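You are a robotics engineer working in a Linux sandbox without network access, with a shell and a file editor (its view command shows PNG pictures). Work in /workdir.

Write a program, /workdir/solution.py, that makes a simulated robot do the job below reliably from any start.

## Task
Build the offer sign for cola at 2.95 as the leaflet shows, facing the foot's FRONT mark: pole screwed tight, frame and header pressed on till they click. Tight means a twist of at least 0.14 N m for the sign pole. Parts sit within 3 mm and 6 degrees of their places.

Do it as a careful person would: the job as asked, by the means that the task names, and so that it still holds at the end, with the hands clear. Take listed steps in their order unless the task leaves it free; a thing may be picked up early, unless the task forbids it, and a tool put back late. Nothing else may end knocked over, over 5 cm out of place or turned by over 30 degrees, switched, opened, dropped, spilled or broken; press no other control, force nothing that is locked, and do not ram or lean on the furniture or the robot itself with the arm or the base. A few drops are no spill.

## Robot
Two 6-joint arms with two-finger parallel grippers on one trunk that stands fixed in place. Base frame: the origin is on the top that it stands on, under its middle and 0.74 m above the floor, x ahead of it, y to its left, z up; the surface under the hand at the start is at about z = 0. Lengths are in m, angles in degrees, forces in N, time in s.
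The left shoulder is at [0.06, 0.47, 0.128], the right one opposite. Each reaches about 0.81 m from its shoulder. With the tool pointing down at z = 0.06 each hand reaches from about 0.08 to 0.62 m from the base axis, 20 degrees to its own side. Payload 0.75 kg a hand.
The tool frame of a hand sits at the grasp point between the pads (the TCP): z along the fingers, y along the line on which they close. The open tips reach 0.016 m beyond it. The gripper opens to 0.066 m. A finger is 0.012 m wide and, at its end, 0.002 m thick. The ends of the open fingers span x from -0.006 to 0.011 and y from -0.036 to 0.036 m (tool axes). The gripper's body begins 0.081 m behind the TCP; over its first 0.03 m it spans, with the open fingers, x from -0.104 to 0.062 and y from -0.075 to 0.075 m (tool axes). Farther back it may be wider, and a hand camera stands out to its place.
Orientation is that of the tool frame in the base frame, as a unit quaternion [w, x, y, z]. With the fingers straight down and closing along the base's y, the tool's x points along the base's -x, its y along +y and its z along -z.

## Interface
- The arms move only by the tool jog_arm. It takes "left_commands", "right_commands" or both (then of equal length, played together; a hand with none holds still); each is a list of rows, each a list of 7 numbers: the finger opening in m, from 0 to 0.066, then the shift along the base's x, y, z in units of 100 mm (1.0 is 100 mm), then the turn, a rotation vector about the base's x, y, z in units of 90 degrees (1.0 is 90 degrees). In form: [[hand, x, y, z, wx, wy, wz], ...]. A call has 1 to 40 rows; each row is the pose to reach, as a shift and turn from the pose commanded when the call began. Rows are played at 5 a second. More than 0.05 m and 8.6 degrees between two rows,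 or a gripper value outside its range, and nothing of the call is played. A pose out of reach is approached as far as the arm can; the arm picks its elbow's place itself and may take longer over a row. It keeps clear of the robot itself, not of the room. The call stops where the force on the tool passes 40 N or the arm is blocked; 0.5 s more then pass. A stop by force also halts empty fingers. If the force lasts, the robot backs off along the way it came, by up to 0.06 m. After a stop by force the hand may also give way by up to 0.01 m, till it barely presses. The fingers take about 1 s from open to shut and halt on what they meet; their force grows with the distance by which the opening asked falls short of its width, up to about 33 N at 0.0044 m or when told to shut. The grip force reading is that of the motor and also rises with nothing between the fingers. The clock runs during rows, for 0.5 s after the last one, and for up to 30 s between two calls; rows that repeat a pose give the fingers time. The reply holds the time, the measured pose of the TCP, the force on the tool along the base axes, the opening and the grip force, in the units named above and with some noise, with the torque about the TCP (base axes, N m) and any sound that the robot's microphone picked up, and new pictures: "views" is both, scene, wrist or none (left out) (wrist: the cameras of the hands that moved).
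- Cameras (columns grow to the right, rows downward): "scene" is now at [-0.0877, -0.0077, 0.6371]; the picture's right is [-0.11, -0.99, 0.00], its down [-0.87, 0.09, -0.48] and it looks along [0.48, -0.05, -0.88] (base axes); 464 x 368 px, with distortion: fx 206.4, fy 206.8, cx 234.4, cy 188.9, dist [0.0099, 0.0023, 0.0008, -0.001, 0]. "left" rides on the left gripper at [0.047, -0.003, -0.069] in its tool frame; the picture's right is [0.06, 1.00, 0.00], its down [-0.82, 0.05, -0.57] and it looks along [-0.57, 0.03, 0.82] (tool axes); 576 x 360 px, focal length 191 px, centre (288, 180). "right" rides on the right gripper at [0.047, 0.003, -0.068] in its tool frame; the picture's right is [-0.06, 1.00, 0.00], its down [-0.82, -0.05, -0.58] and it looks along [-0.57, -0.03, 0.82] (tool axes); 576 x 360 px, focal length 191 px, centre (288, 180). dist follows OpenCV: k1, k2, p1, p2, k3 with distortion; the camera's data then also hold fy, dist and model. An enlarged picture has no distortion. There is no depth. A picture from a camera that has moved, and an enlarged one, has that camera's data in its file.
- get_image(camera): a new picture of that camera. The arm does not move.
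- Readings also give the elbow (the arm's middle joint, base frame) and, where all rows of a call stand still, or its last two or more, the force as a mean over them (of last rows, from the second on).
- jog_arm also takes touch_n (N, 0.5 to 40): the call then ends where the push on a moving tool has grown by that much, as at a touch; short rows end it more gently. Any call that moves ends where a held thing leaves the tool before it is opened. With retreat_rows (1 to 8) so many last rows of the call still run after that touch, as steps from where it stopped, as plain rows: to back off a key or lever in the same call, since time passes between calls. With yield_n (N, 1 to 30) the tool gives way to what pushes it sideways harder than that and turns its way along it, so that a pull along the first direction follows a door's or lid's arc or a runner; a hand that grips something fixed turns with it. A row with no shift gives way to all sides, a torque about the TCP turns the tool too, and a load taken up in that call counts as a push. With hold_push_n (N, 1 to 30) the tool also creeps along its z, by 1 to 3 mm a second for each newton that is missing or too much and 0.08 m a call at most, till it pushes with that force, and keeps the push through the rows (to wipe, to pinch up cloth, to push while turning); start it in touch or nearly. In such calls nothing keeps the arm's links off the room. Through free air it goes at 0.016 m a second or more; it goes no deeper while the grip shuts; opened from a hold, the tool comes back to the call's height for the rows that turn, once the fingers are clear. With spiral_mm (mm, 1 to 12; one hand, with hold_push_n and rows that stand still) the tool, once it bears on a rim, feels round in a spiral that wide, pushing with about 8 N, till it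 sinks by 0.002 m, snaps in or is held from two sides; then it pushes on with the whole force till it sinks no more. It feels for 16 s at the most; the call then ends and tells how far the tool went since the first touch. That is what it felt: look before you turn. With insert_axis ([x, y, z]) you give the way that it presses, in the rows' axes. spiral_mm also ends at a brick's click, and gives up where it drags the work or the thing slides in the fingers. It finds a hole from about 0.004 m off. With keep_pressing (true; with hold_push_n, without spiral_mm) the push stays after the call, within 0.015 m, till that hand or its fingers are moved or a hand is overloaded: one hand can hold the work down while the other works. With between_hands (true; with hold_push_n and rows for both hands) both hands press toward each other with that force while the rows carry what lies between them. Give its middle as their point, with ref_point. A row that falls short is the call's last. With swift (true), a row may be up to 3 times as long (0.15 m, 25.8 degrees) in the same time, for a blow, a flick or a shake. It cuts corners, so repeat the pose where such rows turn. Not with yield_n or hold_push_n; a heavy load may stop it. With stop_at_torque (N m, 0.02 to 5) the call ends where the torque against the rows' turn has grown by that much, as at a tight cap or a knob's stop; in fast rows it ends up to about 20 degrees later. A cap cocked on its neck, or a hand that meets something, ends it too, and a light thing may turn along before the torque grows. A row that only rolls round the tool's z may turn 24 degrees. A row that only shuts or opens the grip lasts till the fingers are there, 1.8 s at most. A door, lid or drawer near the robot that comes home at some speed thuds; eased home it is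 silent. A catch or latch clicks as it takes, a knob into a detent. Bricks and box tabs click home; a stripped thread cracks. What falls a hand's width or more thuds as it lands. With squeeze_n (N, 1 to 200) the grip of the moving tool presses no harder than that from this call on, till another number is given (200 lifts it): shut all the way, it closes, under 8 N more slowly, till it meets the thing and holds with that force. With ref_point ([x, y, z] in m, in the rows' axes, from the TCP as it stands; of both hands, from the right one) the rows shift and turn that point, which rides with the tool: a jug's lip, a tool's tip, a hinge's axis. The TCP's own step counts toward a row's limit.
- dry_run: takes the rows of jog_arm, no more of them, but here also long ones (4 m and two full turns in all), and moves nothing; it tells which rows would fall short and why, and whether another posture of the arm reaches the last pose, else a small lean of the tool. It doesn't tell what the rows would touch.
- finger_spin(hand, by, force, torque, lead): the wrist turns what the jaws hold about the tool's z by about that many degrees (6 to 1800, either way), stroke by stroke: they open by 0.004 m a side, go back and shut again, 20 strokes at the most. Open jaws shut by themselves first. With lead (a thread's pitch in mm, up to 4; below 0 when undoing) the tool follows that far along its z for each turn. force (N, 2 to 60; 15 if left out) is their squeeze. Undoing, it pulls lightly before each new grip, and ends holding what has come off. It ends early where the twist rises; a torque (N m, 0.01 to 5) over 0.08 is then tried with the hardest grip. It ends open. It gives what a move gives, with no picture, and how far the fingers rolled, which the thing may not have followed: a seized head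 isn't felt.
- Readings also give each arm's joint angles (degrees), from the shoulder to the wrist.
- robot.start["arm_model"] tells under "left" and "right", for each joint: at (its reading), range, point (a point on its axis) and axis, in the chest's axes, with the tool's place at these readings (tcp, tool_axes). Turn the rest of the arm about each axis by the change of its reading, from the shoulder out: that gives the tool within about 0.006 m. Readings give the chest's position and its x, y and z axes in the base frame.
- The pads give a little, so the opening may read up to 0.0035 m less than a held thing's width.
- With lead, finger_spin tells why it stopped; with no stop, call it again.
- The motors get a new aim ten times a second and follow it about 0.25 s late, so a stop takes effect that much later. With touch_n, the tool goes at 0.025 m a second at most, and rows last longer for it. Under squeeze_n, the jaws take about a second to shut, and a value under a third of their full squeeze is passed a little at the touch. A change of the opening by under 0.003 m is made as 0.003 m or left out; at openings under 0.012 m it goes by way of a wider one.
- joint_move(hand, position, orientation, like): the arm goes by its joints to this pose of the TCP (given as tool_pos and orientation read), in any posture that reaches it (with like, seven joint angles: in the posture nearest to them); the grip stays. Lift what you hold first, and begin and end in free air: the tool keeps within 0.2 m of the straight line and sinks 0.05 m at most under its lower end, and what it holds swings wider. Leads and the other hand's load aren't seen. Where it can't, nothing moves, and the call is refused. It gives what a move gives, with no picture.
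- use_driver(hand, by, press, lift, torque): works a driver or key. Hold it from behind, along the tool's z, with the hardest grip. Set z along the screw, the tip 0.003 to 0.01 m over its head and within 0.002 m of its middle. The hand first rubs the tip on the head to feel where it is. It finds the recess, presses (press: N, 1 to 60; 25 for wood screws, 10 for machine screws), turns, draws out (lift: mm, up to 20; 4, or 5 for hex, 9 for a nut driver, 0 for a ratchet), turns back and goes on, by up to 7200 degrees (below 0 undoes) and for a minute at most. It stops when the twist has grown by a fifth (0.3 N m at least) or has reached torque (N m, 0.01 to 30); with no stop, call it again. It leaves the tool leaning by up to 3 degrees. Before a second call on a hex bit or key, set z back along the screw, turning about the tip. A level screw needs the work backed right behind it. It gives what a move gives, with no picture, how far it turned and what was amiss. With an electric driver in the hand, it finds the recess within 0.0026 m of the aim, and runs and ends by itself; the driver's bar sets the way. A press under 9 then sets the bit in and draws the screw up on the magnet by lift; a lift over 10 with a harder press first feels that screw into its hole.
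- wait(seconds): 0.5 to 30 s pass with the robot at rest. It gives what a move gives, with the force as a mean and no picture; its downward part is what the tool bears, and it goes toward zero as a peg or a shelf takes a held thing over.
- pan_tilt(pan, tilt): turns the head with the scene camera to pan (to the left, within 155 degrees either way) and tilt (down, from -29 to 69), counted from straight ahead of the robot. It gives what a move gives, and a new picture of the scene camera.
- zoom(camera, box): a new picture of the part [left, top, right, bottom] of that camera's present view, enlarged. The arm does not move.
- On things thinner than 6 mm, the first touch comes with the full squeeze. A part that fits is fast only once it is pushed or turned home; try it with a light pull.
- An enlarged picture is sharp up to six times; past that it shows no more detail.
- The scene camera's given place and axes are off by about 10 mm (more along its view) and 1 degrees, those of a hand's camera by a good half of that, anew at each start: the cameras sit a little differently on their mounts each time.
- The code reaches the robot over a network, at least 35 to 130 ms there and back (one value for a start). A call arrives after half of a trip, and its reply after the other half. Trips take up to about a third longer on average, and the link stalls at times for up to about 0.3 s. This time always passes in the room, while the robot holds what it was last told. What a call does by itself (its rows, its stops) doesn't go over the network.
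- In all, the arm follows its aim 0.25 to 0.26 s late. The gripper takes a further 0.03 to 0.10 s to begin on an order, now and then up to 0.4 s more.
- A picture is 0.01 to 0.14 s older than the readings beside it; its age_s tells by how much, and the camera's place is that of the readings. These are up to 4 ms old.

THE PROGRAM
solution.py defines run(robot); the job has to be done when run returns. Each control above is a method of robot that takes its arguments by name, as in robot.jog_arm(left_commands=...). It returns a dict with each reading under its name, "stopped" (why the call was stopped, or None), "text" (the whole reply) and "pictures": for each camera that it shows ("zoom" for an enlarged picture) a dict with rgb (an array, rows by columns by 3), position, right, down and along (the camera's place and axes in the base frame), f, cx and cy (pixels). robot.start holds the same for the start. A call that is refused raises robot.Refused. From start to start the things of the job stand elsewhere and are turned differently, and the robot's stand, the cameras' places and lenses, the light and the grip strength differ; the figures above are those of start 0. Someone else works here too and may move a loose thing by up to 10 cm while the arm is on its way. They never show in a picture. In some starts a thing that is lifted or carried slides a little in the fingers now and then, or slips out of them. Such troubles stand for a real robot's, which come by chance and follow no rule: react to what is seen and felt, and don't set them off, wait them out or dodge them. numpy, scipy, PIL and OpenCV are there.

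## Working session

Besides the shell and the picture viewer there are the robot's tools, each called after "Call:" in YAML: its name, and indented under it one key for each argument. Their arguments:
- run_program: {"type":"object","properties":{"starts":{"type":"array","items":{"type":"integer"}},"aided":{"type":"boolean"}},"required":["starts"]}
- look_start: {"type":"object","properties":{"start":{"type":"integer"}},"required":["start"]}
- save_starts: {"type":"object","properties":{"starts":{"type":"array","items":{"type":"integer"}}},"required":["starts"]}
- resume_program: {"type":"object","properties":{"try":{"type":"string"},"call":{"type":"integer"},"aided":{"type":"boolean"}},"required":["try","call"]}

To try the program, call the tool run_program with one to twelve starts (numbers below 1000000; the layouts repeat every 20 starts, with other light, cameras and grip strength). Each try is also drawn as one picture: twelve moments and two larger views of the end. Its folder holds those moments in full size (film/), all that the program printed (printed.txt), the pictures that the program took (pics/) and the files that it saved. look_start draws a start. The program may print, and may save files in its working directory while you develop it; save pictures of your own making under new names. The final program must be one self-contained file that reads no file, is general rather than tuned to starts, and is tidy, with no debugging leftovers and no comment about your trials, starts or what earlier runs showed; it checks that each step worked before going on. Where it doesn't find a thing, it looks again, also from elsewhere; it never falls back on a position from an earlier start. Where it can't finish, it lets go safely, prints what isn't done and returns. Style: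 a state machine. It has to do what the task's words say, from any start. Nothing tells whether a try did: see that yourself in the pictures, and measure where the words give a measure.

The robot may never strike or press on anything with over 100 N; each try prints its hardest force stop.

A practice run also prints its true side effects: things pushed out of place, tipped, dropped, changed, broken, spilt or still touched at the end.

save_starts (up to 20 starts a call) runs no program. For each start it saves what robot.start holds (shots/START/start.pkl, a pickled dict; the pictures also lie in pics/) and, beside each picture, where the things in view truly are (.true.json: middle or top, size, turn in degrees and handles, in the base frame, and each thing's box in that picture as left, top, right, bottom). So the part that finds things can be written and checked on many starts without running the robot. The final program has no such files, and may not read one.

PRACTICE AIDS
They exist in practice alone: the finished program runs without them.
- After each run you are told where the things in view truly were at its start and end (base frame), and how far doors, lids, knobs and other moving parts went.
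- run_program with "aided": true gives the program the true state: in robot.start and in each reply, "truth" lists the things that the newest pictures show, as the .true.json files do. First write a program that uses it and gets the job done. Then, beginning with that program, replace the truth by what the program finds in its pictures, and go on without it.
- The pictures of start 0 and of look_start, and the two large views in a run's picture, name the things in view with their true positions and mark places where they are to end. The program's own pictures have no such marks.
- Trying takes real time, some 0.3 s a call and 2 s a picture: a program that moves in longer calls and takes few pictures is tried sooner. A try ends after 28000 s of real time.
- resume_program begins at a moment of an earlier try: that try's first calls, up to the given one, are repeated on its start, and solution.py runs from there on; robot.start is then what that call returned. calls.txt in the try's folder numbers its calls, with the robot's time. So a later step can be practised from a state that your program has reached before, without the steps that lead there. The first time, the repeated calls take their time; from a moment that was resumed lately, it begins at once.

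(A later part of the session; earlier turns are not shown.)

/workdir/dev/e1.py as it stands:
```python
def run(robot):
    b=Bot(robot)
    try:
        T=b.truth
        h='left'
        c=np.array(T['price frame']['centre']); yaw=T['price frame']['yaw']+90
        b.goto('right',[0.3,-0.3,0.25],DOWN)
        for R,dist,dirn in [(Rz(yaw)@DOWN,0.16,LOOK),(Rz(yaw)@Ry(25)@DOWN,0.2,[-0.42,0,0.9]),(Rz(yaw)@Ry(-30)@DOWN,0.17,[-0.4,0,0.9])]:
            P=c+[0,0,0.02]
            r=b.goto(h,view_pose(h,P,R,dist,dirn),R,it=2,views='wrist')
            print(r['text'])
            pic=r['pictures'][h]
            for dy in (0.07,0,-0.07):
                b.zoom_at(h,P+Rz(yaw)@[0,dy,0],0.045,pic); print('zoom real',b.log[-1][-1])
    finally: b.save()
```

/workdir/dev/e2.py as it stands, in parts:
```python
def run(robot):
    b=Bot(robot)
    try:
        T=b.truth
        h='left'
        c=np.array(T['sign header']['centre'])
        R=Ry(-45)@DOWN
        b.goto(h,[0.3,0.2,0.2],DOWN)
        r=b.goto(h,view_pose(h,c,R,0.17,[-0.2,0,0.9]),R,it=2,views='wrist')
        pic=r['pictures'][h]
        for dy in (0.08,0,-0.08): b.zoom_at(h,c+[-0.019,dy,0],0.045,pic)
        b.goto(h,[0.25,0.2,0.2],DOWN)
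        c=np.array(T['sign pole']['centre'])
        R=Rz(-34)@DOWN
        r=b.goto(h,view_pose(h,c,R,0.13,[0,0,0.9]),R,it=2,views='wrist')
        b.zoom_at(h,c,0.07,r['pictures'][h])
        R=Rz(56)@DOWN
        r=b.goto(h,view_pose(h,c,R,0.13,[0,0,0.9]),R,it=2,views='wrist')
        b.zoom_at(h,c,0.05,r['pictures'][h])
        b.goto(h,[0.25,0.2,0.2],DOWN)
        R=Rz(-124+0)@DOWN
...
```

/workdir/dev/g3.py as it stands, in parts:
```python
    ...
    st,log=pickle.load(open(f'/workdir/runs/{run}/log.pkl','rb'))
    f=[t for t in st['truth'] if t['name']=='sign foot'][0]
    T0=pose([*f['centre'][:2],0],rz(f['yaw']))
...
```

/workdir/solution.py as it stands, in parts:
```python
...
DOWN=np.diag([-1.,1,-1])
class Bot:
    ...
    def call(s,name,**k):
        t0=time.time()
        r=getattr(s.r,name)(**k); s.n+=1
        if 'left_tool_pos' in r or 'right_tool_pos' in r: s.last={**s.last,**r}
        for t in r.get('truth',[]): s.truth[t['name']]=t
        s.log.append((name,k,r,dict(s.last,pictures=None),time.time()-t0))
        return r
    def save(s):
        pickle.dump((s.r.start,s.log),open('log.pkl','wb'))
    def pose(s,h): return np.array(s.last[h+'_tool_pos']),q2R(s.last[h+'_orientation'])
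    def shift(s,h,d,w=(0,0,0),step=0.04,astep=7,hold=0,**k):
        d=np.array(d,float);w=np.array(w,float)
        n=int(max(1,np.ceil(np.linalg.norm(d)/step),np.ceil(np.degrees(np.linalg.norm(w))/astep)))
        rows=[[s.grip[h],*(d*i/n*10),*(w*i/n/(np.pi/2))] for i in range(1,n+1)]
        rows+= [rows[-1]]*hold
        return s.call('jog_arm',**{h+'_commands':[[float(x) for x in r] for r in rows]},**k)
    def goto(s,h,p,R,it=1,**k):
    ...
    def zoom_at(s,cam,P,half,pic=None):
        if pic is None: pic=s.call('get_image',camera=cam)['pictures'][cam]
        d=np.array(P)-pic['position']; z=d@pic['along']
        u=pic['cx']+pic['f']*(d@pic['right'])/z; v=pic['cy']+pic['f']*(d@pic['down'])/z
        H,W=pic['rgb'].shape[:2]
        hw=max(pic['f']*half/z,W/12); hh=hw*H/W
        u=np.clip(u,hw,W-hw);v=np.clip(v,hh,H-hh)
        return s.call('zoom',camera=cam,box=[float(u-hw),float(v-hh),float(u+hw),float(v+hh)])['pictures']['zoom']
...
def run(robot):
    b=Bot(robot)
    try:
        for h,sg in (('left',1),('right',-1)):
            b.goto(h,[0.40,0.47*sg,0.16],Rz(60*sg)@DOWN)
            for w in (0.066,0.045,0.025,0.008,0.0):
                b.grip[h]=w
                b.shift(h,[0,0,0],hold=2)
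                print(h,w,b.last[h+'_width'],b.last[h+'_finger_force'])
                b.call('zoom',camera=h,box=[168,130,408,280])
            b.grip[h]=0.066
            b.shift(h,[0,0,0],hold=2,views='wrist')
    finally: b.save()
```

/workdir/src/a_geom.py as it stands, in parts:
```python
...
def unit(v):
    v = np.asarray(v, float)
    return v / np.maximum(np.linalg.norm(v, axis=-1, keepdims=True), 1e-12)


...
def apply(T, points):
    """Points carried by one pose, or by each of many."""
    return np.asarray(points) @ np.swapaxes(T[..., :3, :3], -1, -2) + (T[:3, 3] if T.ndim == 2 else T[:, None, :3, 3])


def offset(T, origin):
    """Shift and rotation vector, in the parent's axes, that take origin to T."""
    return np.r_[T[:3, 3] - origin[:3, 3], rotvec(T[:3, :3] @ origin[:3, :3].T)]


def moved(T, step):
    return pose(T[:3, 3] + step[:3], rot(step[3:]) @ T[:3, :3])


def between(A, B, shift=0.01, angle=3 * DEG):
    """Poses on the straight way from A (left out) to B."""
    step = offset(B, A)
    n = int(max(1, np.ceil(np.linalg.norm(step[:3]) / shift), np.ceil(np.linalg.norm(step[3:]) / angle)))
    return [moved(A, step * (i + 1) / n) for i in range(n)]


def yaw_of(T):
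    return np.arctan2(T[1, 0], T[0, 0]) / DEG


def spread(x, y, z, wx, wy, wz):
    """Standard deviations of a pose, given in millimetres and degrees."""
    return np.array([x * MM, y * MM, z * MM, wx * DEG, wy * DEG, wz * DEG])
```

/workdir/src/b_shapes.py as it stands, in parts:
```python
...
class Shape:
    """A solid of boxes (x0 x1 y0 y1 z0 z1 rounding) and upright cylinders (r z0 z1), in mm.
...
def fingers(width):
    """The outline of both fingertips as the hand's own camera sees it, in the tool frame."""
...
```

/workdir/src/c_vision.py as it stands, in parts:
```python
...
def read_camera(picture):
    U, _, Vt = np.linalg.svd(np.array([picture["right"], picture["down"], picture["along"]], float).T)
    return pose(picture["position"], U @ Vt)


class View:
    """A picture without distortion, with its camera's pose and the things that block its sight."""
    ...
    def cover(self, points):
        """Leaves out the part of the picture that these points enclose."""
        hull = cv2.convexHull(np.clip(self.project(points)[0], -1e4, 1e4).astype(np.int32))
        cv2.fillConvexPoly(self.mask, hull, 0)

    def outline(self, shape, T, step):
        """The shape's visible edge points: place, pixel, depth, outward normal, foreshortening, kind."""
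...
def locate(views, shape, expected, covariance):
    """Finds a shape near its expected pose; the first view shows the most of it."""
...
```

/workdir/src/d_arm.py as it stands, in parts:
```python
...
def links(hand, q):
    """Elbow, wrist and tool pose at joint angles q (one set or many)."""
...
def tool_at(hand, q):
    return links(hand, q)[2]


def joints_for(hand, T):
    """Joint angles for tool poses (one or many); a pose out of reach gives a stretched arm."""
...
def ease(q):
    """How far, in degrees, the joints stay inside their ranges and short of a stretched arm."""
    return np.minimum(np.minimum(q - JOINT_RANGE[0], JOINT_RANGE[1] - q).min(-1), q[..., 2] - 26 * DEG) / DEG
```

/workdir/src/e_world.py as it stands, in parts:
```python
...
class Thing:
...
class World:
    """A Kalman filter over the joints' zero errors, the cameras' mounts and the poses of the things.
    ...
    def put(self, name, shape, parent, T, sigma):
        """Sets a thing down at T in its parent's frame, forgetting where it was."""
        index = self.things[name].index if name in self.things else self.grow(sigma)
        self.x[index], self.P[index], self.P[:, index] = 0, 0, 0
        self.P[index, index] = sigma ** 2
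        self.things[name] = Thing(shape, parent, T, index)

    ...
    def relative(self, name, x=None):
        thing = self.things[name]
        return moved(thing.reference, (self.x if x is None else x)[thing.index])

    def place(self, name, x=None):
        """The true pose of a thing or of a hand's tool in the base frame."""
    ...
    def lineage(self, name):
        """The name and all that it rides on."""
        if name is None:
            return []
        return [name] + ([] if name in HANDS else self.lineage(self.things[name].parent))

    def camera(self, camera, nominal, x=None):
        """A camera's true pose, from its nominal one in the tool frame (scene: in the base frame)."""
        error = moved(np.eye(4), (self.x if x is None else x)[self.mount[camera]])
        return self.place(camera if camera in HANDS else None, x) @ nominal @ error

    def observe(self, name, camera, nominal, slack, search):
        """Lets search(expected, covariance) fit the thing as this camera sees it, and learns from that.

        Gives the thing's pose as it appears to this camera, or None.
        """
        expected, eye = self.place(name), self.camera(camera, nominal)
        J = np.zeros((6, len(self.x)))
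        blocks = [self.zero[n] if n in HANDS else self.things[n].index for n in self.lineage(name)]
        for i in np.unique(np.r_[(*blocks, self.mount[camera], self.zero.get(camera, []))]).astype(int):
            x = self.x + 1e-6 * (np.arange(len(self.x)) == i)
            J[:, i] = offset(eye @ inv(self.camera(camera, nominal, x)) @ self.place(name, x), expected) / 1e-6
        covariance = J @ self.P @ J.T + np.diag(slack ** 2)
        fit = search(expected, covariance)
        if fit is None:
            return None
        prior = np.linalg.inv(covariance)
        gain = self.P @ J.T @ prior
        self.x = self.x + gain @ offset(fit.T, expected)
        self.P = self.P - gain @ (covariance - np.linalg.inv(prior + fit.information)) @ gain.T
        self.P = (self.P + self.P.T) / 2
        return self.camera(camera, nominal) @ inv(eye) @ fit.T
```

View /workdir/pics/m.png

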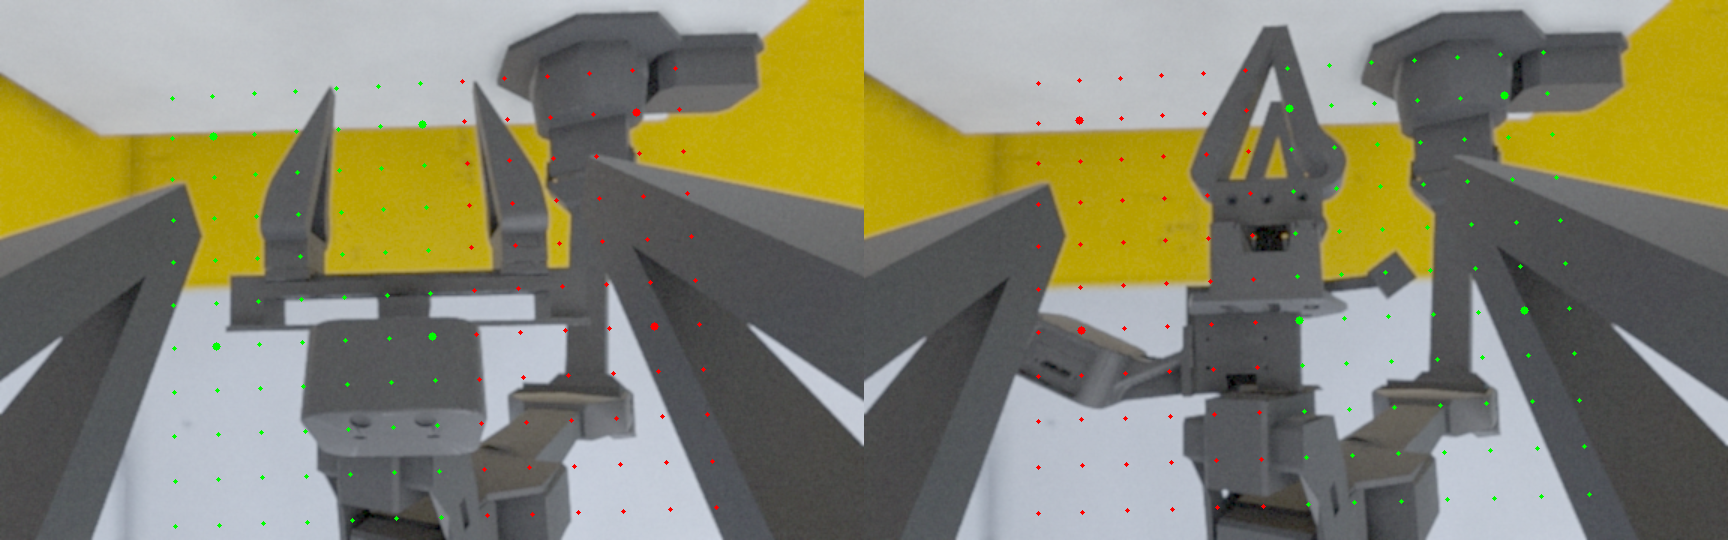

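```bash
cd /workdir/src
python3 - <<'E'
s=open('e_world.py').read()
a=s.index("    def observe(")
s=s[:a]+'''    def expect(self, name, camera, nominal):
        """How the pose in which a camera sees a thing varies with the filter's state."""
        expected, eye = self.place(name), self.camera(camera, nominal)
        blocks = [self.zero[n] if n in HANDS else self.things[n].index for n in self.lineage(name)]
        J = np.zeros((6, len(self.x)))
        for i in np.unique(np.r_[(*blocks, self.mount[camera], self.zero.get(camera, []))]).astype(int):
            x = self.x + 1e-6 * (np.arange(len(self.x)) == i)
            J[:, i] = offset(eye @ inv(self.camera(camera, nominal, x)) @ self.place(name, x), expected) / 1e-6
        if camera in self.lineage(name):
            slack = spread(0.1, 0.1, 0.1, 0.1, 0.1, 0.1)
        else:
            slack = spread(1, 1, 1, 0.4, 0.4, 0.4)
        return J, J @ self.P @ J.T + np.diag(slack ** 2)

    def learn(self, name, J, covariance, fit):
        prior = np.linalg.inv(covariance)
        gain = self.P @ J.T @ prior
        self.x = self.x + gain @ offset(fit.T, self.place(name))
        self.P = self.P - gain @ (covariance - np.linalg.inv(prior + fit.information)) @ gain.T
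        self.P = (self.P + self.P.T) / 2

    def hand_to(self, name, parent, sigma):
        """Makes a thing ride on another parent from where it is."""
        self.put(name, self.things[name].shape, parent, inv(self.place(parent)) @ self.place(name), sigma)

    def carried(self, hand):
        return [name for name in self.things if hand in self.lineage(name) and len(self.things[name].shape.hull)]
'''
open('e_world.py','w').write(s)
E
cat > f_space.py <<'E'


# ---------------------------------------------------------------- clearance and paths

PALM = np.array([(-30, 24, -76, 76, -104, -75), (20, 63, -14, 14, -92, -62),
                 (-118, -30, -33, 33, -145, -95), (-40, 28, -35, 35, -220, -100)]).reshape(-1, 3, 2) * MM
FINGER = np.array([(-5, 9.4, 0, 4.5, 8, 16), (-8, 11, 0, 8, 0, 8), (-11.4, 13, 0, 12.5, -10, 0),
                   (-16, 16, 0, 18, -22, -10), (-24, 24, 0, 24, -36, -22), (-32, 32, 0, 30, -75, -36)]).reshape(-1, 3, 2) * MM
FIXTURES = np.array([(-55, 55, -55, 55, 0, 20), (-30, 30, -30, 30, 0, 700), (-200, 40, -90, 90, 560, 750),
                     (-80, 130, 400, 540, 0, 130), (-80, 130, -540, -400, 0, 130)]).reshape(-1, 3, 2) * MM
LINK_RADIUS = 0.04


def skin(boxes, spacing):
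    """Points on the surfaces of boxes."""
    points = []
    for box in boxes:
        grid = np.array(list(itertools.product(*(np.linspace(a, b, int((b - a) / spacing) + 2) for a, b in box))))
        points.append(grid[np.isclose(grid[..., None], box).any((1, 2))])
    return np.vstack(points)


PALM_SKIN = skin(PALM, 0.02)
FINGER_SKIN = np.vstack([skin(FINGER[:3], 0.007), skin(FINGER[3:], 0.014)])


def finger_points(width, points=FINGER_SKIN):
    return np.vstack([(points + [0, width / 2, 0]) * [1, side, 1] for side in (-1, 1)])


def hand_points(width):
    return np.vstack([finger_points(width), PALM_SKIN])


def hand_boxes(width):
    finger = FINGER + np.array([0, width / 2, 0])[:, None]
    return np.vstack([PALM, finger, np.sort(finger * np.array([1, -1, 1])[:, None], axis=2)])


def arm_boxes(hand, q, width):
    """An arm as obstacles: pairs of a pose and the boxes in it."""
    elbow, wrist, T = links(hand, q)
    solids = [(T, hand_boxes(width))]
    for a, b in ((SHOULDER[hand], elbow), (elbow, wrist)):
        z = unit(b - a)
        y = np.array([-np.sin(q[0]), np.cos(q[0]), 0])
        box = np.array([[(0, 0), (0, 0), (0, np.linalg.norm(b - a))]]) + [-LINK_RADIUS, LINK_RADIUS]
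        solids.append((pose(a, np.c_[np.cross(y, z), y, z]), box))
    return solids


def gap(points, solids, far=0.06):
    """The least distance from each set of points to any of the solids, up to far."""
    least = np.full(points.shape[:-1], far)
    for T, boxes in solids:
        local = (points - T[:3, 3]) @ T[:3, :3]
        near = ((local > boxes[..., 0].min(0) - far) & (local < boxes[..., 1].max(0) + far)).all(-1)
        if near.any():
            beyond = np.maximum(boxes[..., 0] - local[near][:, None], local[near][:, None] - boxes[..., 1])
            distance = np.linalg.norm(np.maximum(beyond, 0), axis=2) + np.minimum(beyond.max(2), 0)
            least[near] = np.minimum(least[near], distance.min(1))
    return least.min(-1)


class Space:
    """The room that one arm, with given points on its tool, has among given solids."""

    def __init__(self, hand, points, solids):
        self.hand, self.points, self.solids = hand, points, solids

    def clearance(self, q):
        """For each set of joint angles, the least distance to the table or a solid."""
        q = np.reshape(q, (-1, 6))
        elbow, wrist, T = links(self.hand, q)
        points = apply(T, self.points)
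        forearm = elbow[:, None] + np.linspace(0, 1, 8)[:, None] * (wrist - elbow)[:, None]
        return np.min([gap(points, self.solids), points[..., 2].min(1),
                       gap(forearm, self.solids, 0.1) - LINK_RADIUS], axis=0)

    def sweep(self, a, b):
        """Joint angles from a to b, so dense that no point of the hand jumps over 15 mm."""
        count = int(np.abs(b - a) @ [0.6, 0.6, 0.5, 0.25, 0.25, 0.15] / 0.015) + 2
        return np.linspace(a, b, count)

    def path(self, start, goal, margin=0.02):
        """Joint angles through which the arm passes freely from start to goal, or None."""
        ends = np.array([start, goal])
        floor, tools = np.minimum(self.clearance(ends) - MM, margin), tool_at(self.hand, ends)

        def free(a, b):
            q = self.sweep(a, b)
            T = tool_at(self.hand, q)
            away = [np.linalg.norm(T[:, :3, 3] - end[:3, 3], axis=1) for end in tools]
            need = np.minimum(margin, np.minimum(floor[0] + 0.15 * away[0], floor[1] + 0.15 * away[1]))
            return all((self.clearance(q[i::4]) >= need[i::4]).all() for i in range(min(4, len(q))))

        def raised(T, height):
            return joints_for(self.hand, moved(T, np.array([0, 0, height, 0, 0, 0])))

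        for up, down in ((0, 0), (0.05, 0.05), (0.12, 0.12), (0.12, 0.03), (0.03, 0.12), (0.2, 0.2)):
            route = [start, raised(tools[0], up), raised(tools[1], down), goal] if up else [start, goal]
            if all(ease(q) > -8 for q in route[1:-1]) and all(free(a, b) for a, b in zip(route, route[1:])):
                return route
        random, trees = np.random.default_rng(0), [[[start]], [[goal]]]
        for attempt in range(300):
            tree, other = trees[attempt % 2], trees[1 - attempt % 2]
            branch = tree[random.integers(len(tree))]
            q = branch[-1] + random.normal(0, 1, 6) * [0.3, 0.3, 0.3, 0.3, 0.3, 0.5] + 0.2 * random.random() * (other[0][0] - branch[-1])
            if ease(q) > 0 and self.clearance(q)[0] >= margin and free(branch[-1], q):
                tree.append(branch + [q])
                nearest = min(other, key=lambda b: np.abs(b[-1] - q).sum())
                if free(q, nearest[-1]):
                    route = tree[-1] + nearest[::-1]
                    return route[::-1] if attempt % 2 else route
        return None
E
cat > g_cell.py <<'E'


# ---------------------------------------------------------------- moving and looking

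class Trouble(Exception):
    """A step did not work."""


class Cell:
    """The robot's controls in terms of true poses."""

    def __init__(self, robot):
        self.robot, self.world, self.readings = robot, World(), dict(robot.start)
        self.lens = dict(robot.start["pictures"])
        self.command = {hand: self.reading(hand) for hand in HANDS}
        self.opening = {hand: 0.066 for hand in HANDS}
        self.nominal = {hand: inv(self.reading(hand)) @ read_camera(self.lens[hand]) for hand in HANDS}
        self.nominal["scene"] = read_camera(self.lens["scene"])
        self.heard = ""
        self.take(robot.start)

    def reading(self, hand):
        w, x, y, z = self.readings[hand + "_orientation"]
        return pose(self.readings[hand + "_tool_pos"], Rotation.from_quat([x, y, z, w]).as_matrix())

    def width(self, hand):
        return self.readings[hand + "_width"]

    def take(self, reply):
        self.readings.update(reply)
        for hand in HANDS:
            if hand + "_tool_pos" in reply:
                self.world.joints[hand] = joints_for(hand, self.reading(hand))
        return reply

    def call(self, control, **arguments):
        return self.take(getattr(self.robot, control)(**arguments))

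    def as_read(self, hand, q):
        return tool_at(hand, q - self.world.x[self.world.zero[hand]])

    def posture(self, hand):
        return self.world.joints[hand] + self.world.x[self.world.zero[hand]]

    def play(self, hand, poses, **options):
        """Commands these poses, in the terms of the readings, one a row."""
        for first in range(0, len(poses), 40):
            part = poses[first:first + 40]
            rows = [[self.opening[hand], *map(float, offset(T, self.command[hand]) / np.repeat([0.1, np.pi / 2], 3))] for T in part]
            reply = self.call("jog_arm", **{hand + "_commands": rows}, **options)
            if reply["stopped"] or "hold_push_n" in options:
                self.command[hand] = self.reading(hand)
                break
            self.command[hand] = part[-1]
        return reply

    def follow(self, hand, poses, shift, angle, **options):
        """Plays a dense track at a pace of so many metres and radians a row, starting and ending softly."""
        poses = between(self.command[hand], poses[0], shift / 4, angle / 4) + list(poses[1:])
        steps = np.array([offset(B, A) for A, B in zip([self.command[hand]] + poses, poses)])
        cost = np.r_[0, np.cumsum(np.maximum(np.linalg.norm(steps[:, :3], axis=1) / shift, np.linalg.norm(steps[:, 3:], axis=1) / angle) + 1e-9)]
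        pace = np.ones(int(cost[-1]) + 2)
        pace[[0, -1]] = 0.5
        rows = []
        for c in np.cumsum(pace) / pace.sum() * cost[-1]:
            i = min(np.searchsorted(cost, c) - 1, len(steps) - 1)
            rows.append(moved(poses[i], steps[i] * (c - cost[i + 1]) / (cost[i + 1] - cost[i])))
        return self.play(hand, rows, **options)

    def solids(self, hand, without=()):
        """All that this arm must keep clear of."""
        world, skip = self.world, [*without, *self.world.carried(hand)]
        solids = [(world.place(name), thing.shape.hull) for name, thing in world.things.items()
                  if name not in skip and len(thing.shape.hull)]
        if OTHER[hand] not in without:
            solids += arm_boxes(OTHER[hand], self.posture(OTHER[hand]), self.width(OTHER[hand]))
        return solids + [(np.eye(4), FIXTURES[:3]), (np.eye(4), FIXTURES[3:])]

    def space(self, hand, without=(), width=None):
        world = self.world
        load = [apply(inv(world.place(hand)) @ world.place(name), skin(world.things[name].shape.hull, 0.012))
                for name in world.carried(hand)]
        return Space(hand, np.vstack([hand_points(self.width(hand) if width is None else width), *load]), self.solids(hand, without))

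    def travel(self, hand, T):
        """Takes the tool to a pose by a free path."""
        space = self.space(hand)
        route = space.path(self.posture(hand), joints_for(hand, T))
        if route is None:
            raise Trouble(f"the {hand} arm has no free way")
        track = self.as_read(hand, np.vstack([space.sweep(a, b) for a, b in zip(route, route[1:])]))
        pace = 0.7 if self.world.carried(hand) else 1
        if self.follow(hand, track, 0.04 * pace, 7.5 * DEG * pace)["stopped"]:
            raise Trouble(f"the {hand} arm was stopped on its way")

    def line(self, hand, T, pace=0.012, **options):
        """Commands a straight move to a pose."""
        return self.follow(hand, [self.as_read(hand, joints_for(hand, T))], pace, 4 * DEG, **options)

    def nudge(self, hand, T, pace=0.008, **options):
        """Shifts the command by what the tool lacks to a pose, which allows for the joints' lag."""
        lack = offset(self.as_read(hand, joints_for(hand, T)), tool_at(hand, self.world.joints[hand]))
        return self.follow(hand, [moved(self.command[hand], lack)], pace, 4 * DEG, **options)

    def settle(self, hand, T, tolerance, point=np.eye(4), tries=6):
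        """Nudges till a frame that rides on the tool is within the tolerance of its place, in its own axes."""
        for attempt in range(tries + 1):
            error = offset(inv(T @ point) @ self.world.place(hand) @ point, np.eye(4))
            if attempt == tries or (np.abs(error) <= tolerance).all():
                return error
            self.nudge(hand, T)

    def grip(self, hand, opening, **options):
        self.opening[hand] = float(opening)
        self.play(hand, [self.command[hand]] * 2, **options)
        return self.width(hand)

    def picture(self, camera, points, margin):
        """An enlarged picture that holds these points; None where they are out of view."""
        lens = self.lens[camera]
        height, width = lens["rgb"].shape[:2]
        Q = apply(inv(self.world.camera(camera, self.nominal[camera])), points)
        Q = Q[Q[:, 2] > 0.02]
        if not len(Q):
            return None
        uv, border = Q[:, :2] / Q[:, 2:] * lens["f"] + [lens["cx"], lens["cy"]], margin * lens["f"] / Q[:, 2:]
        size = np.array([width, height])
        lo, hi = np.maximum((uv - border).min(0), 0), np.minimum((uv + border).max(0), size)
        if (hi <= lo).any():
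            return None
        half = size / 2 * np.clip(((hi - lo) / size).max(), 1 / 6, 0.99)
        middle = np.clip((lo + hi) / 2, half, size - half)
        picture = self.call("zoom", camera=camera, box=[*map(float, middle - half), *map(float, middle + half)])["pictures"]["zoom"]
        if camera in HANDS:
            self.world.joints[camera] = joints_for(camera, read_camera(picture) @ inv(self.nominal[camera]))
        return picture

    def view(self, camera, picture, name):
        world = self.world
        blockers = [(thing.shape, world.place(other)) for other, thing in world.things.items()
                    if other != name and len(thing.shape.hull)]
        view = View(picture, world.camera(camera, self.nominal[camera]), blockers)
        if camera in HANDS and len(world.things[name].shape.hull):
            for side in (-1, 1):
                view.cover(apply(world.place(camera), (FINGER_SHADOW + [0, self.width(camera) / 2, 0]) * [1, side, 1]))
        return view

    def sight(self, camera, name, spots=(), least=0.4):
        """Looks at a thing, closely at the given spots of it. Gives its pose as this camera sees it, or None."""
        world, shape = self.world, self.world.things[name].shape
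        covariance = world.expect(name, camera, self.nominal[camera])[1]
        margin = 3 * np.sqrt(np.diag(covariance)[:3].max()) + 3 * MM
        corners = shape.corners if len(shape.hull) else np.array([end for wire in shape.wires for end in wire[:2]]) * MM
        pictures = [self.picture(camera, apply(world.place(name), points), margin + extra)
                    for points, extra in [(corners, 0)] + [(np.reshape(spot, (-1, 3)) * MM, 5 * MM) for spot in spots]]
        views = [self.view(camera, picture, name) for picture in pictures if picture is not None]
        if not views:
            return None
        J, covariance = world.expect(name, camera, self.nominal[camera])
        fit = locate(views, shape, world.place(name), covariance)
        self.inspect(camera, name, views, fit, covariance)
        if fit.quality < least:
            return None
        seen = inv(views[0].T) @ fit.T
        world.learn(name, J, covariance, fit)
        return world.camera(camera, self.nominal[camera]) @ seen

    def inspect(self, *a):
        pass

    def find_fingers(self, hand):
        """Learns where the hand's camera sits from its view of the fingertips."""
        self.world.put(hand + " fingers", fingers(self.width(hand)), hand, np.eye(4), spread(0.3, 0.2, 0.3, 0.3, 0.3, 0.2))
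        return self.sight(hand, hand + " fingers", least=0.5) is not None


FINGER_SHADOW = np.array([(x, y, z) for z, xs, ys in ((16.5, (-3, 8.6), (-0.7, 2.4)), (-30, (-20, 18), (3.5, 23)), (-42, (-24, 34), (3.5, 30)))
                          for x in xs for y in ys]) * MM
E
cat > ../dev/dbg.py <<'E'


# ---- development harness
import pickle, time
from PIL import Image
np.set_printoptions(precision=2, suppress=True, linewidth=200)
SHOW = np.array([1e3] * 3 + [1 / DEG] * 3)
LOG = []
def draw(view, shape, T):
    im = (255 * (view.rgb / 255.) ** 0.7).astype(np.uint8).copy()
    im[view.mask == 0] = im[view.mask == 0] * 0.7
    pts, uv, depth, n, l, kind = view.outline(shape, T, MM)
    for (u, v), k in zip(uv, kind):
        cv2.circle(im, (int(u * 16), int(v * 16)), 10, [(0, 255, 255), (0, 0, 255), (0, 255, 0), (255, 0, 255)][k], -1, cv2.LINE_AA, 4)
    return im
def _inspect(self, camera, name, views, fit, cov):
    shape = self.world.things[name].shape; E = self.world.place(name); e = offset(fit.T, E)
    n = len(LOG)
    print(f'  #{n} {camera} sees {name}: q {fit.quality:.2f} off', e * SHOW, 'chi %.1f' % (e @ np.linalg.solve(cov, e)), 'sd', np.sqrt(np.diag(np.linalg.inv(np.linalg.inv(cov) + fit.information))) * SHOW)
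    Image.fromarray(np.hstack([draw(v, shape, fit.T) for v in views])).save(f'fit_{n:03d}_{camera}_{name.replace(" ", "_")}.jpg', quality=88)
    pickle.dump((camera, name, [(v.rgb, v.f, v.centre, v.T, v.mask) for v in views], [([k for k, t in self.world.things.items() if t.shape is s][0], U) for s, U in views[0].blockers], E, cov, fit.T), open(f'fit_{n:03d}.pkl', 'wb'))
Cell.inspect = _inspect
_call = Cell.call
TRUTH = {}
def _logged(self, control, **k):
    r = _call(self, control, **k); LOG.append(control)
    for t in r.get('truth', []): TRUTH[t['name']] = t
    extra = [l for l in r['text'].split('\n') if not l.startswith(('t:', 'left_', 'right_', 'chest', 'head', 'left joints', 'right joints')) and 'times; it has' not in l]
    if extra or r['stopped']: print(f'  #{len(LOG)} {control} t={r.get("t")} stopped={r["stopped"]} | ' + ' | '.join(extra)[:400])
    return r
Cell.call = _logged
NAMES = {'foot': ('sign foot', FOOT), 'pole': ('sign pole', POLE), 'frame': ('price frame', FRAME), 'header': ('sign header', HEADER), 'holder': ('tile holder', HOLDER),
         'cola': ('cola tile', WIDE_TILE), 'tea': ('tea tile', WIDE_TILE), **{k: (f'number {k} tile', NARROW_TILE) for k in ('two', 'nine', 'five', 'three', 'seven')}}
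def true_pose(t, shape):
    return pose(t['centre'], rz(t['yaw'])) @ pose([0, 0, -t['size'][2] / 2])
def from_truth(c, truth=None):
    for t in truth or c.robot.start['truth']: TRUTH[t['name']] = t
    for k, (n, shape) in NAMES.items():
        if n in TRUTH:
            T = true_pose(TRUTH[n], shape)
            if abs(T[2, 3]) < 0.002: T[2, 3] = 0
            c.world.put(k, shape, None, T, spread(1, 1, 0.2, 0.1, 0.1, 1))
    if 'leaflet' in TRUTH:
        t = TRUTH['leaflet']; c.world.put('leaflet', Shape(hull=[(-210, 210, -97 + 48 * i, 97, 0, 66 * (i + 1)) for i in range(4)]), None, pose([*t['centre'][:2], 0], rz(t['yaw'])), spread(1, 1, 1, 1, 1, 1))
def state(c, h, tag=''):
    r = c.readings
    print(f'{tag} #{len(LOG)} t={r["t"]} {h} tool', c.world.place(h)[:3, 3] * 1e3, 'lag', offset(c.reading(h), c.command[h]) * SHOW, 'F', r[h + '_force'], 'M', r[h + '_torque'], 'w', r[h + '_width'], r[h + '_finger_force'])
def truth(c, *names):
    c.call('get_image', camera='scene')
    print('  truth', {n: (TRUTH[NAMES[n][0]]['centre'], TRUTH[NAMES[n][0]]['yaw'], TRUTH[NAMES[n][0]]['tilt']) for n in names})
def keep(c, tag):
    d = {k: v for k, v in c.__dict__.items() if k != 'robot'}
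    w = c.world; shapes = {id(s): k for k, (n, s) in NAMES.items()}
    pickle.dump((dict(command=c.command, opening=c.opening, nominal=c.nominal, lens=c.lens, readings={k: v for k, v in c.readings.items() if k != 'pictures'}), w.x, w.P, w.joints,
                 {n: (t.shape.__dict__ | {'samples': {}}, t.parent, t.reference, t.index) for n, t in w.things.items()}), open(f'state_{tag}.pkl', 'wb'))
    print('KEPT', tag, 'at call', len(LOG))
def restore(robot, blob):
    import base64, zlib
    d, x, P, joints, things = pickle.loads(zlib.decompress(base64.b64decode(blob)))
    c = Cell.__new__(Cell); c.robot = robot; c.world = World(); c.__dict__.update(d); c.heard = ''
    c.lens = {k: v | {'rgb': np.zeros(v['rgb'])} for k, v in c.lens.items()}
    c.world.x, c.world.P, c.world.joints = x, P, joints
    for n, (sd, *rest) in things.items():
        s = Shape.__new__(Shape); s.__dict__.update(sd); c.world.things[n] = Thing(NAMES[n][1] if n in NAMES else s, *rest)
    return c
E
cat > ../dev/mk.py <<'E'
"""mk.py experiment.py [state.pkl]: builds solution.py from src, the harness and an experiment"""
import sys,glob,pickle,base64,zlib
s=''.join(open(f).read() for f in sorted(glob.glob('/workdir/src/[a-y]_*.py')))+open('/workdir/dev/dbg.py').read()
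if len(sys.argv)>2:
    st=pickle.load(open(sys.argv[2],'rb'))
    st[0]['lens']={k:v|{'rgb':v['rgb'].shape} for k,v in st[0]['lens'].items()}
    s+='\nBLOB=%r\n'%base64.b64encode(zlib.compress(pickle.dumps(st))).decode()
open('/workdir/solution.py','w').write(s+open(sys.argv[1]).read())
E
cat > ../dev/p1.py <<'E'
def top(x,y,z,yaw=0,tilt=0): return at(x,y,z,rz(yaw)@DOWN@ry(tilt))
def run(robot):
    c=Cell(robot); from_truth(c); w=c.world
    c.travel('left',at(330,400,220,DOWN))
    for h in HANDS: print(c.find_fingers(h))
    h='right'
    c.travel(h,at(300,-200,170,DOWN)); c.sight(h,'holder'); c.sight(h,'foot')
    c.travel(h,at(290,-60,150,rz(90)@DOWN)); c.sight(h,'foot'); c.sight(h,'pole')
    print(w.x[:24].reshape(4,6)*np.r_[[[1/DEG]*6]*2,[SHOW]*2])
    c.travel(h,at(300,-300,220,DOWN))
    h='left'
    c.travel(h,at(240,120,150,rz(-90)@DOWN)); c.sight(h,'foot'); c.sight(h,'pole')
    P=pose(w.place('pole')[:3,3])
    c.travel(h,P@top(0,0,120,-60)); T=c.sight(h,'pole',least=.25)
    print(w.x[:24].reshape(4,6)*np.r_[[[1/DEG]*6]*2,[SHOW]*2])
    P=pose(T[:3,3])
    c.grip(h,0.045)
    c.line(h,P@top(0,0,62,-60)); print(c.settle(h,P@top(0,0,54,-60),spread(.7,.7,2,.5,.5,2))*SHOW)
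    c.grip(h,0); state(c,h,'gripped')
    w.hand_to('pole',h,spread(1,1,1,1,1,1))
    c.line(h,P@top(0,0,110,-60)); c.sight(h,'pole',least=.2); print(offset(w.relative('pole'),inv(top(0,0,54,-60)))*SHOW)
    F=w.place('foot')
    c.travel(h,pose(F[:3,3])@top(0,0,110,-60)); F=c.sight(h,'foot'); c.sight(h,'pole',least=.2); print(offset(w.relative('pole'),inv(top(0,0,54,-60)))*SHOW)
    keep(c,'a')
E
cd ..; python3 dev/mk.py dev/p1.py; python3 -c "import solution"
```

```text
(no output)
```

Call:
run_program:
  starts: [13]
  aided: true

```text
start 13: the program ran to its end; ended at 30 s after 24 calls; force stops 0; side effects: offer pole is still touched; picture: runs/010_start13/film.png
truly, at the start (base frame, m): sign foot middle [0.263, 0.002, 0.016], turned -63.0 degrees; cola tile middle [0.353, -0.239, 0.043], turned -122.0 degrees; number two tile middle [0.258, -0.288, 0.043], turned -122.0 degrees; number nine tile middle [0.223, -0.24, 0.043], turned -122.0 degrees; number five tile middle [0.313, -0.2, 0.043], turned -122.0 degrees; sign pole middle [0.139, 0.091, 0.037], turned -94.0 degrees; price frame middle [0.207, 0.282, 0.042], turned -67.0 degrees; sign header middle [0.34, 0.227, 0.019], turned -114.0 degrees; number three tile middle [0.255, -0.19, 0.043], turned -122.0 degrees; number seven tile middle [0.285, -0.244, 0.043], turned -122.0 degrees; tea tile middle [0.311, -0.307, 0.043], turned -122.0 degrees; tile holder middle [0.285, -0.244, 0.011], turned -122.0 degrees; leaflet middle [0.574, -0.053, 0.133], turned -101.0 degrees
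truly, at the end (base frame, m): sign foot middle [0.263, 0.002, 0.016], turned -63.0 degrees; cola tile middle [0.353, -0.239, 0.043], turned -122.0 degrees; number two tile middle [0.258, -0.288, 0.043], turned -122.0 degrees; number nine tile middle [0.223, -0.24, 0.043], turned -122.0 degrees; number five tile middle [0.313, -0.2, 0.043], turned -122.0 degrees; sign pole middle [0.263, 0.005, 0.097], turned -94.0 degrees; price frame middle [0.207, 0.282, 0.042], turned -67.0 degrees; sign header middle [0.34, 0.227, 0.019], turned -114.0 degrees; tea tile middle [0.311, -0.307, 0.043], turned -122.0 degrees; number seven tile middle [0.285, -0.244, 0.043], turned -122.0 degrees; number three tile middle [0.255, -0.19, 0.043], turned -122.0 degrees; tile holder middle [0.285, -0.244, 0.011], turned -122.0 degrees; leaflet middle [0.574, -0.053, 0.133], turned -101.0 degrees
  #2 left sees left fingers: q 0.88 off [ 2.22 -0.32 -4.45 -0.1  -0.09 -0.47] chi 1.6 sd [0.07 0.11 0.19 0.27 0.35 0.19]
True
  #3 right sees right fingers: q 0.86 off [ 0.82 -7.56 -3.13  0.32  0.42 -0.13] chi 3.4 sd [0.07 0.11 0.19 0.3  0.36 0.2 ]
True
  #5 right sees holder: q 0.76 off [-1.45  1.23 -2.91 -0.02 -0.07 -4.64] chi 2.2 sd [0.13 0.13 0.32 0.55 0.41 0.1 ]
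  #6 right sees foot: q 0.94 off [ 1.68  1.31  2.33  0.09  0.13 -0.18] chi 1.5 sd [0.06 0.21 0.27 0.11 0.13 0.07]
  #8 right sees foot: q 0.85 off [ 0.29  0.16 -0.22 -0.72 -0.75 -0.01] chi 2.8 sd [0.06 0.11 0.25 0.2  0.26 0.08]
  #9 right sees pole: q 0.00 off [0. 0. 0. 0. 0. 0.] chi 0.0 sd [2.01 1.93 1.57 0.5  0.52 1.14]
[[-0.   -0.   -0.   -0.   -0.   -0.  ]
 [ 0.09 -0.07 -0.25  0.17  0.76 -4.38]
 [ 0.02  0.8  -4.89  0.06  0.3  -0.29]
 [ 7.62 -0.19 -3.34 -0.67 -0.1  -0.23]]
  #12 left sees foot: q 0.80 off [ 2.49 -5.44  4.69 -1.74  1.12  4.  ] chi 2.4 sd [0.08 0.24 0.32 0.22 0.23 0.1 ]
  #13 left sees pole: q 0.27 off [-0.89  1.93 -0.1   0.01  0.08 -0.17] chi 1.2 sd [0.58 0.41 1.37 0.38 0.47 1.16]
  #15 left sees pole: q 0.33 off [ 0.43  0.59 -2.3  -0.12  0.2  -0.01] chi 2.3 sd [0.1  0.13 0.59 0.18 0.16 1.18]
[[-0.56  0.37 -0.43  2.05  0.94  2.77]
 [ 0.11 -0.06 -0.27  0.16  0.76 -4.44]
 [ 0.12  1.07 -4.89  0.23  0.24 -0.29]
 [ 7.62 -0.2  -3.34 -0.67 -0.1  -0.23]]
[ 0.24  0.38  0.38  0.37  0.12 -0.01]
gripped #19 t=24.8 left tool [139.42  92.43  50.89] lag [-0.73  2.13  6.15 -0.7   0.71 -0.11] F [0.5, -1.4, 3.3] M [0.07, -0.03, -0.02] w 0.0206 30.1
  #21 left sees pole: q 0.42 off [ 1.22 -0.58  0.4  -0.21  0.31  0.01] chi 1.9 sd [0.12 0.12 0.34 0.24 0.19 1.04]
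[-2.17  0.09 -3.46 -0.26 -0.24 94.16]
  #23 left sees foot: q 0.91 off [-0.57  1.31  2.47  0.19  0.16 -0.  ] chi 4.4 sd [0.08 0.08 0.25 0.33 0.37 0.09]
  #24 left sees pole: q 0.40 off [-0.01 -0.01  0.01 -0.04 -0.01 -0.  ] chi 0.0 sd [0.09 0.12 0.27 0.21 0.15 1.04]
[-2.23  0.06 -3.48 -0.34 -0.33 94.17]
KEPT a at call 24
```

```bash
cd /workdir; cat > dev/fits.py <<'E'
"""fits.py run cols scale n... : montage of the fit pictures"""
import sys,glob
from PIL import Image,ImageDraw
run=glob.glob(f'/workdir/runs/{sys.argv[1]}*')[0];cols=int(sys.argv[2]);sc=float(sys.argv[3])
fs=[f for n in sys.argv[4:] for f in sorted(glob.glob(f'{run}/fit_{n.zfill(3) if n.isdigit() else n}*.jpg'))]
ims=[]
for f in fs:
    im=Image.open(f);w=576 if im.height==360 else 464
    for k in range(im.width//w):
        i=im.crop((k*w,0,k*w+w,im.height));i=i.resize((int(w*sc),int(i.height*sc)),Image.LANCZOS);ImageDraw.Draw(i).text((3,3),f.split('/')[-1][4:-4],fill=(255,255,0));ims.append(i)
w=max(i.width for i in ims);h=max(i.height for i in ims)
W=Image.new('RGB',(w*cols,h*((len(ims)+cols-1)//cols)))
for k,i in enumerate(ims): W.paste(i,(k%cols*w,k//cols*h))
W.save('/workdir/pics/m.png')
E
python3 dev/fits.py 010 3 0.85 5 6 13 15 21 23
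```

```text
(no output)
```

View /workdir/pics/m.png

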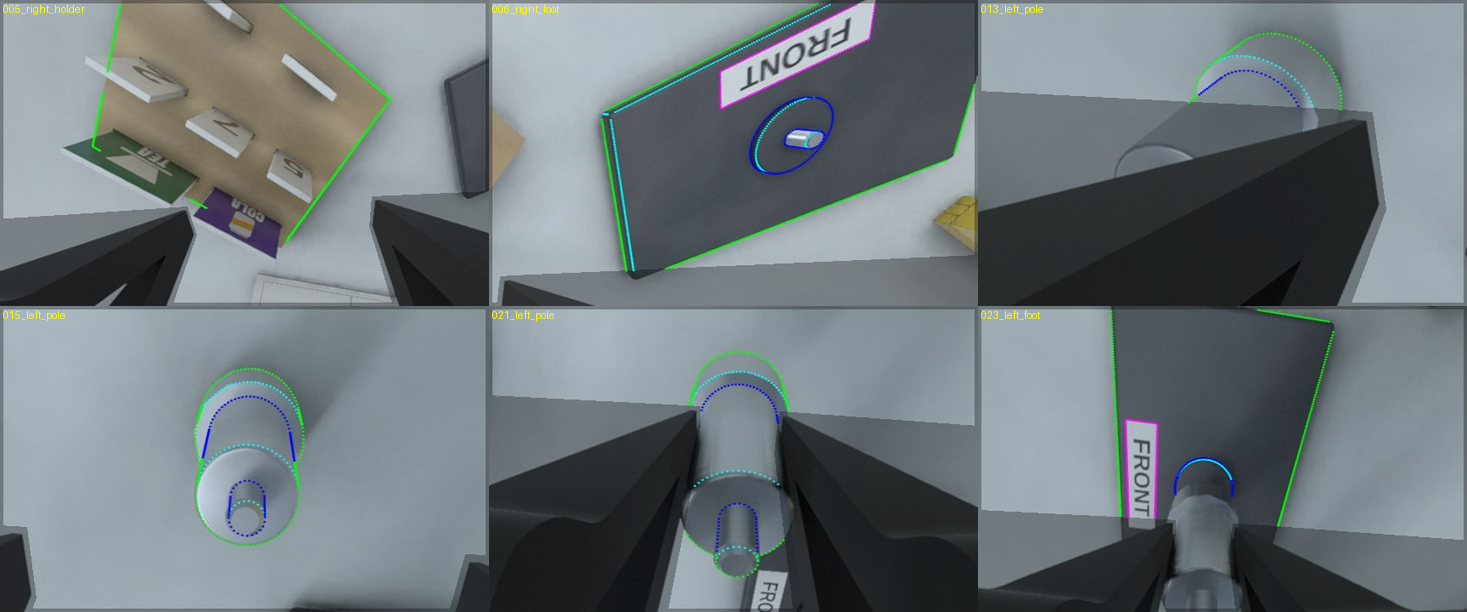

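```bash
cd /workdir; python3 - <<'E'
s=open('src/g_cell.py').read()
s=s[:s.index("\n\nFINGER_SHADOW")]
s=s.replace('''            for side in (-1, 1):
                view.cover(apply(world.place(camera), (FINGER_SHADOW + [0, self.width(camera) / 2, 0]) * [1, side, 1]))
''','''            for side, shadow in itertools.product((-1, 1), FINGER_SHADOWS):
                view.cover(apply(world.place(camera), (shadow + [0, self.width(camera) / 2, 0]) * [1, side, 1]))
''')
open('src/g_cell.py','w').write(s)
s=open('src/f_space.py').read()
s=s.replace("LINK_RADIUS = 0.04\n","""FINGER_SHADOWS = [np.array([(x, y, z) for z, xs, ys in levels for x in xs for y in ys]) * MM for levels in (
    ((16.5, (-3, 8.6), (-0.7, 2.4)), (-42, (-24, 20), (4.5, 28))), ((-36, (0, 21), (4.5, 34)), (-52, (0, 32), (5.5, 34))))]
LINK_RADIUS = 0.04
""")
open('src/f_space.py','w').write(s)
E
cat > dev/p2.py <<'E'
def top(x,y,z,yaw=0,tilt=0): return at(x,y,z,rz(yaw)@DOWN@ry(tilt))
def run(robot):
    c=restore(robot,BLOB); w=c.world; h='left'
    F=c.sight(h,'foot'); G=w.relative('pole')
    def goal(z): 
        P=pose(apply(F,[0,0,z*MM]),F[:3,:3]); P=P@at(R=rz(yaw_of(w.place('pole'))-yaw_of(P))); return P@inv(G)
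    def rel(tag): state(c,h,tag); print('    pole in foot',offset(inv(F)@w.place('pole'),np.eye(4))*SHOW)
    c.line(h,goal(42)); F=c.sight(h,'foot'); print(c.settle(h,goal(36),spread(.5,.5,2,.7,.7,5),G)*SHOW); rel('hover')
    c.nudge(h,goal(15),pace=.002,touch_n=4); rel('touch')
    c.play(h,[c.command[h]]*3); rel('still')
    c.sight(h,'pole',least=.2); truth(c,'pole','foot')
    c.play(h,[c.command[h]]*3,hold_push_n=8,spiral_mm=4); rel('spiral'); truth(c,'pole','foot')
    keep(c,'b')
    r=c.call('finger_spin',hand=h,by=720,force=15,torque=0.2,lead=1.25); rel('spin'); truth(c,'pole','foot')
    r=c.call('finger_spin',hand=h,by=1800,force=15,torque=0.2,lead=1.25); rel('spin'); truth(c,'pole','foot')
    r=c.call('finger_spin',hand=h,by=1800,force=15,torque=0.2,lead=1.25); rel('spin'); truth(c,'pole','foot')
E
python3 dev/mk.py dev/p2.py runs/010_start13/state_a.pkl; tail -3 runs/010_start13/calls.txt | cut -c1-200
```

```text
22 29.4 s jog_arm
23 29.5 s zoom
24 29.8 s zoom
```

Call:
resume_program:
  try: "010_start13"
  call: 24
  aided: true

```text
start 13: the program ran to its end; ended at 248 s after 21 calls; force stops 0; side effects: offer pole is still touched; picture: runs/011_start13/film.png
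truly, at the start (base frame, m): sign foot middle [0.263, 0.002, 0.016], turned -63.0 degrees; cola tile middle [0.353, -0.239, 0.043], turned -122.0 degrees; number two tile middle [0.258, -0.288, 0.043], turned -122.0 degrees; number nine tile middle [0.223, -0.24, 0.043], turned -122.0 degrees; number five tile middle [0.313, -0.2, 0.043], turned -122.0 degrees; sign pole middle [0.139, 0.091, 0.037], turned -94.0 degrees; price frame middle [0.207, 0.282, 0.042], turned -67.0 degrees; sign header middle [0.34, 0.227, 0.019], turned -114.0 degrees; number three tile middle [0.255, -0.19, 0.043], turned -122.0 degrees; number seven tile middle [0.285, -0.244, 0.043], turned -122.0 degrees; tea tile middle [0.311, -0.307, 0.043], turned -122.0 degrees; tile holder middle [0.285, -0.244, 0.011], turned -122.0 degrees; leaflet middle [0.574, -0.053, 0.133], turned -101.0 degrees
truly, at the end (base frame, m): sign foot middle [0.252, 0.018, 0.016], turned -65.0 degrees; cola tile middle [0.353, -0.239, 0.043], turned -122.0 degrees; number two tile middle [0.258, -0.288, 0.043], turned -122.0 degrees; number nine tile middle [0.223, -0.24, 0.043], turned -122.0 degrees; number five tile middle [0.313, -0.2, 0.043], turned -122.0 degrees; sign pole middle [0.252, 0.018, 0.055], turned -85.0 degrees; price frame middle [0.207, 0.282, 0.042], turned -67.0 degrees; sign header middle [0.34, 0.227, 0.019], turned -114.0 degrees; tea tile middle [0.311, -0.307, 0.043], turned -122.0 degrees; number seven tile middle [0.285, -0.244, 0.043], turned -122.0 degrees; number three tile middle [0.255, -0.19, 0.043], turned -122.0 degrees; tile holder middle [0.285, -0.244, 0.011], turned -122.0 degrees; leaflet middle [0.574, -0.053, 0.133], turned -101.0 degrees
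s on the row's line, as far along as the tool got
touch #10 t=40.7 left tool [262.31   3.71  75.68] lag [0. 0. 0. 0. 0. 0.] F [0.8, -0.1, -1.0] M [-0.14, -0.06, 0.03] w 0.0206 30.1
    pole in foot [  1.63  -0.07  24.38   0.06  -0.78 -30.99]
still #11 t=41.9 left tool [262.31   3.71  75.78] lag [0.  0.  0.1 0.  0.  0. ] F [0.4, 0.1, -2.2] M [-0.06, -0.12, -0.02] w 0.0206 29.9
    pole in foot [  1.63  -0.07  24.48   0.06  -0.78 -30.99]
  #12 left sees pole: q 0.23 off [0.02 0.01 0.15 0.08 0.02 0.01] chi 1.3 sd [0.11 0.12 0.24 0.19 0.15 1.04]
  #13 get_image t=None stopped=None | taken
  truth {'pole': ([0.263, 0.002, 0.064], -94.0, 0), 'foot': ([0.263, 0.002, 0.016], -63.0, 0)}
  #14 jog_arm t=60.4 stopped=None | the left tool went since the first touch: [-0.0008, 0.0017, -0.001]
spiral #14 t=60.4 left tool [261.62   4.33  69.31] lag [0. 0. 0. 0. 0. 0.] F [-10.8, 14.0, 12.9] M [0.0, -0.12, -0.01] w 0.0208 30.6
    pole in foot [  1.26  -0.98  18.13  -0.33  -1.49 -33.04]
  #15 get_image t=None stopped=None | taken
  truth {'pole': ([0.262, 0.003, 0.059], -93.0, 0), 'foot': ([0.262, 0.003, 0.016], -63.0, 0)}
KEPT b at call 15
  #16 finger_spin t=123.9 stopped=None | fingers rolled: 301.0 | strokes: 4
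spin #16 t=123.9 left tool [258.06   4.23  57.14] lag [  -3.6    -0.1   -12.3    -2.65   -4.04 -120.14] F [1.6, -2.5, 0.1] M [0.13, 0.05, 0.01] w 0.0659 0.1
    pole in foot [  -4.66   -5.39    5.91   -0.86    0.04 -153.32]
  #17 get_image t=None stopped=None | taken
  truth {'pole': ([0.262, 0.003, 0.058], -62.0, 0), 'foot': ([0.262, 0.003, 0.016], -63.0, 0)}
  #18 finger_spin t=186.1 stopped=None | fingers rolled: 426.0 | strokes: 5
spin #18 t=186.1 left tool [262.43   5.26  41.13] lag [   0.9     0.9   -28.3    -4.04   -5.36 -158.92] F [-0.9, 0.0, 0.6] M [0.09, 0.01, -0.01] w 0.0534 0.0
    pole in foot [ -4.44   0.23 -10.09   0.98  -0.29 167.77]
  #19 get_image t=None stopped=None | taken
  truth {'pole': ([0.261, 0.006, 0.056], -170.0, 0), 'foot': ([0.261, 0.006, 0.016], -63.0, 0)}
  #20 finger_spin t=248.1 stopped=the grip shut on nothing | fingers rolled: 360.0 | strokes: 3 | stopped: the grip shut on nothing
spin #20 t=248.1 left tool [267.14   0.63  46.34] lag [  5.7   -3.7  -23.     0.54  -0.26  13.49] F [0.8, -3.7, 2.0] M [0.19, 0.07, 0.01] w 0.0082 20.8
    pole in foot [  7.22   3.52  -4.83   0.46  -1.48 -19.65]
  #21 get_image t=None stopped=None | taken
  truth {'pole': ([0.252, 0.018, 0.055], -85.0, 0), 'foot': ([0.252, 0.018, 0.016], -65.0, 0)}
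```

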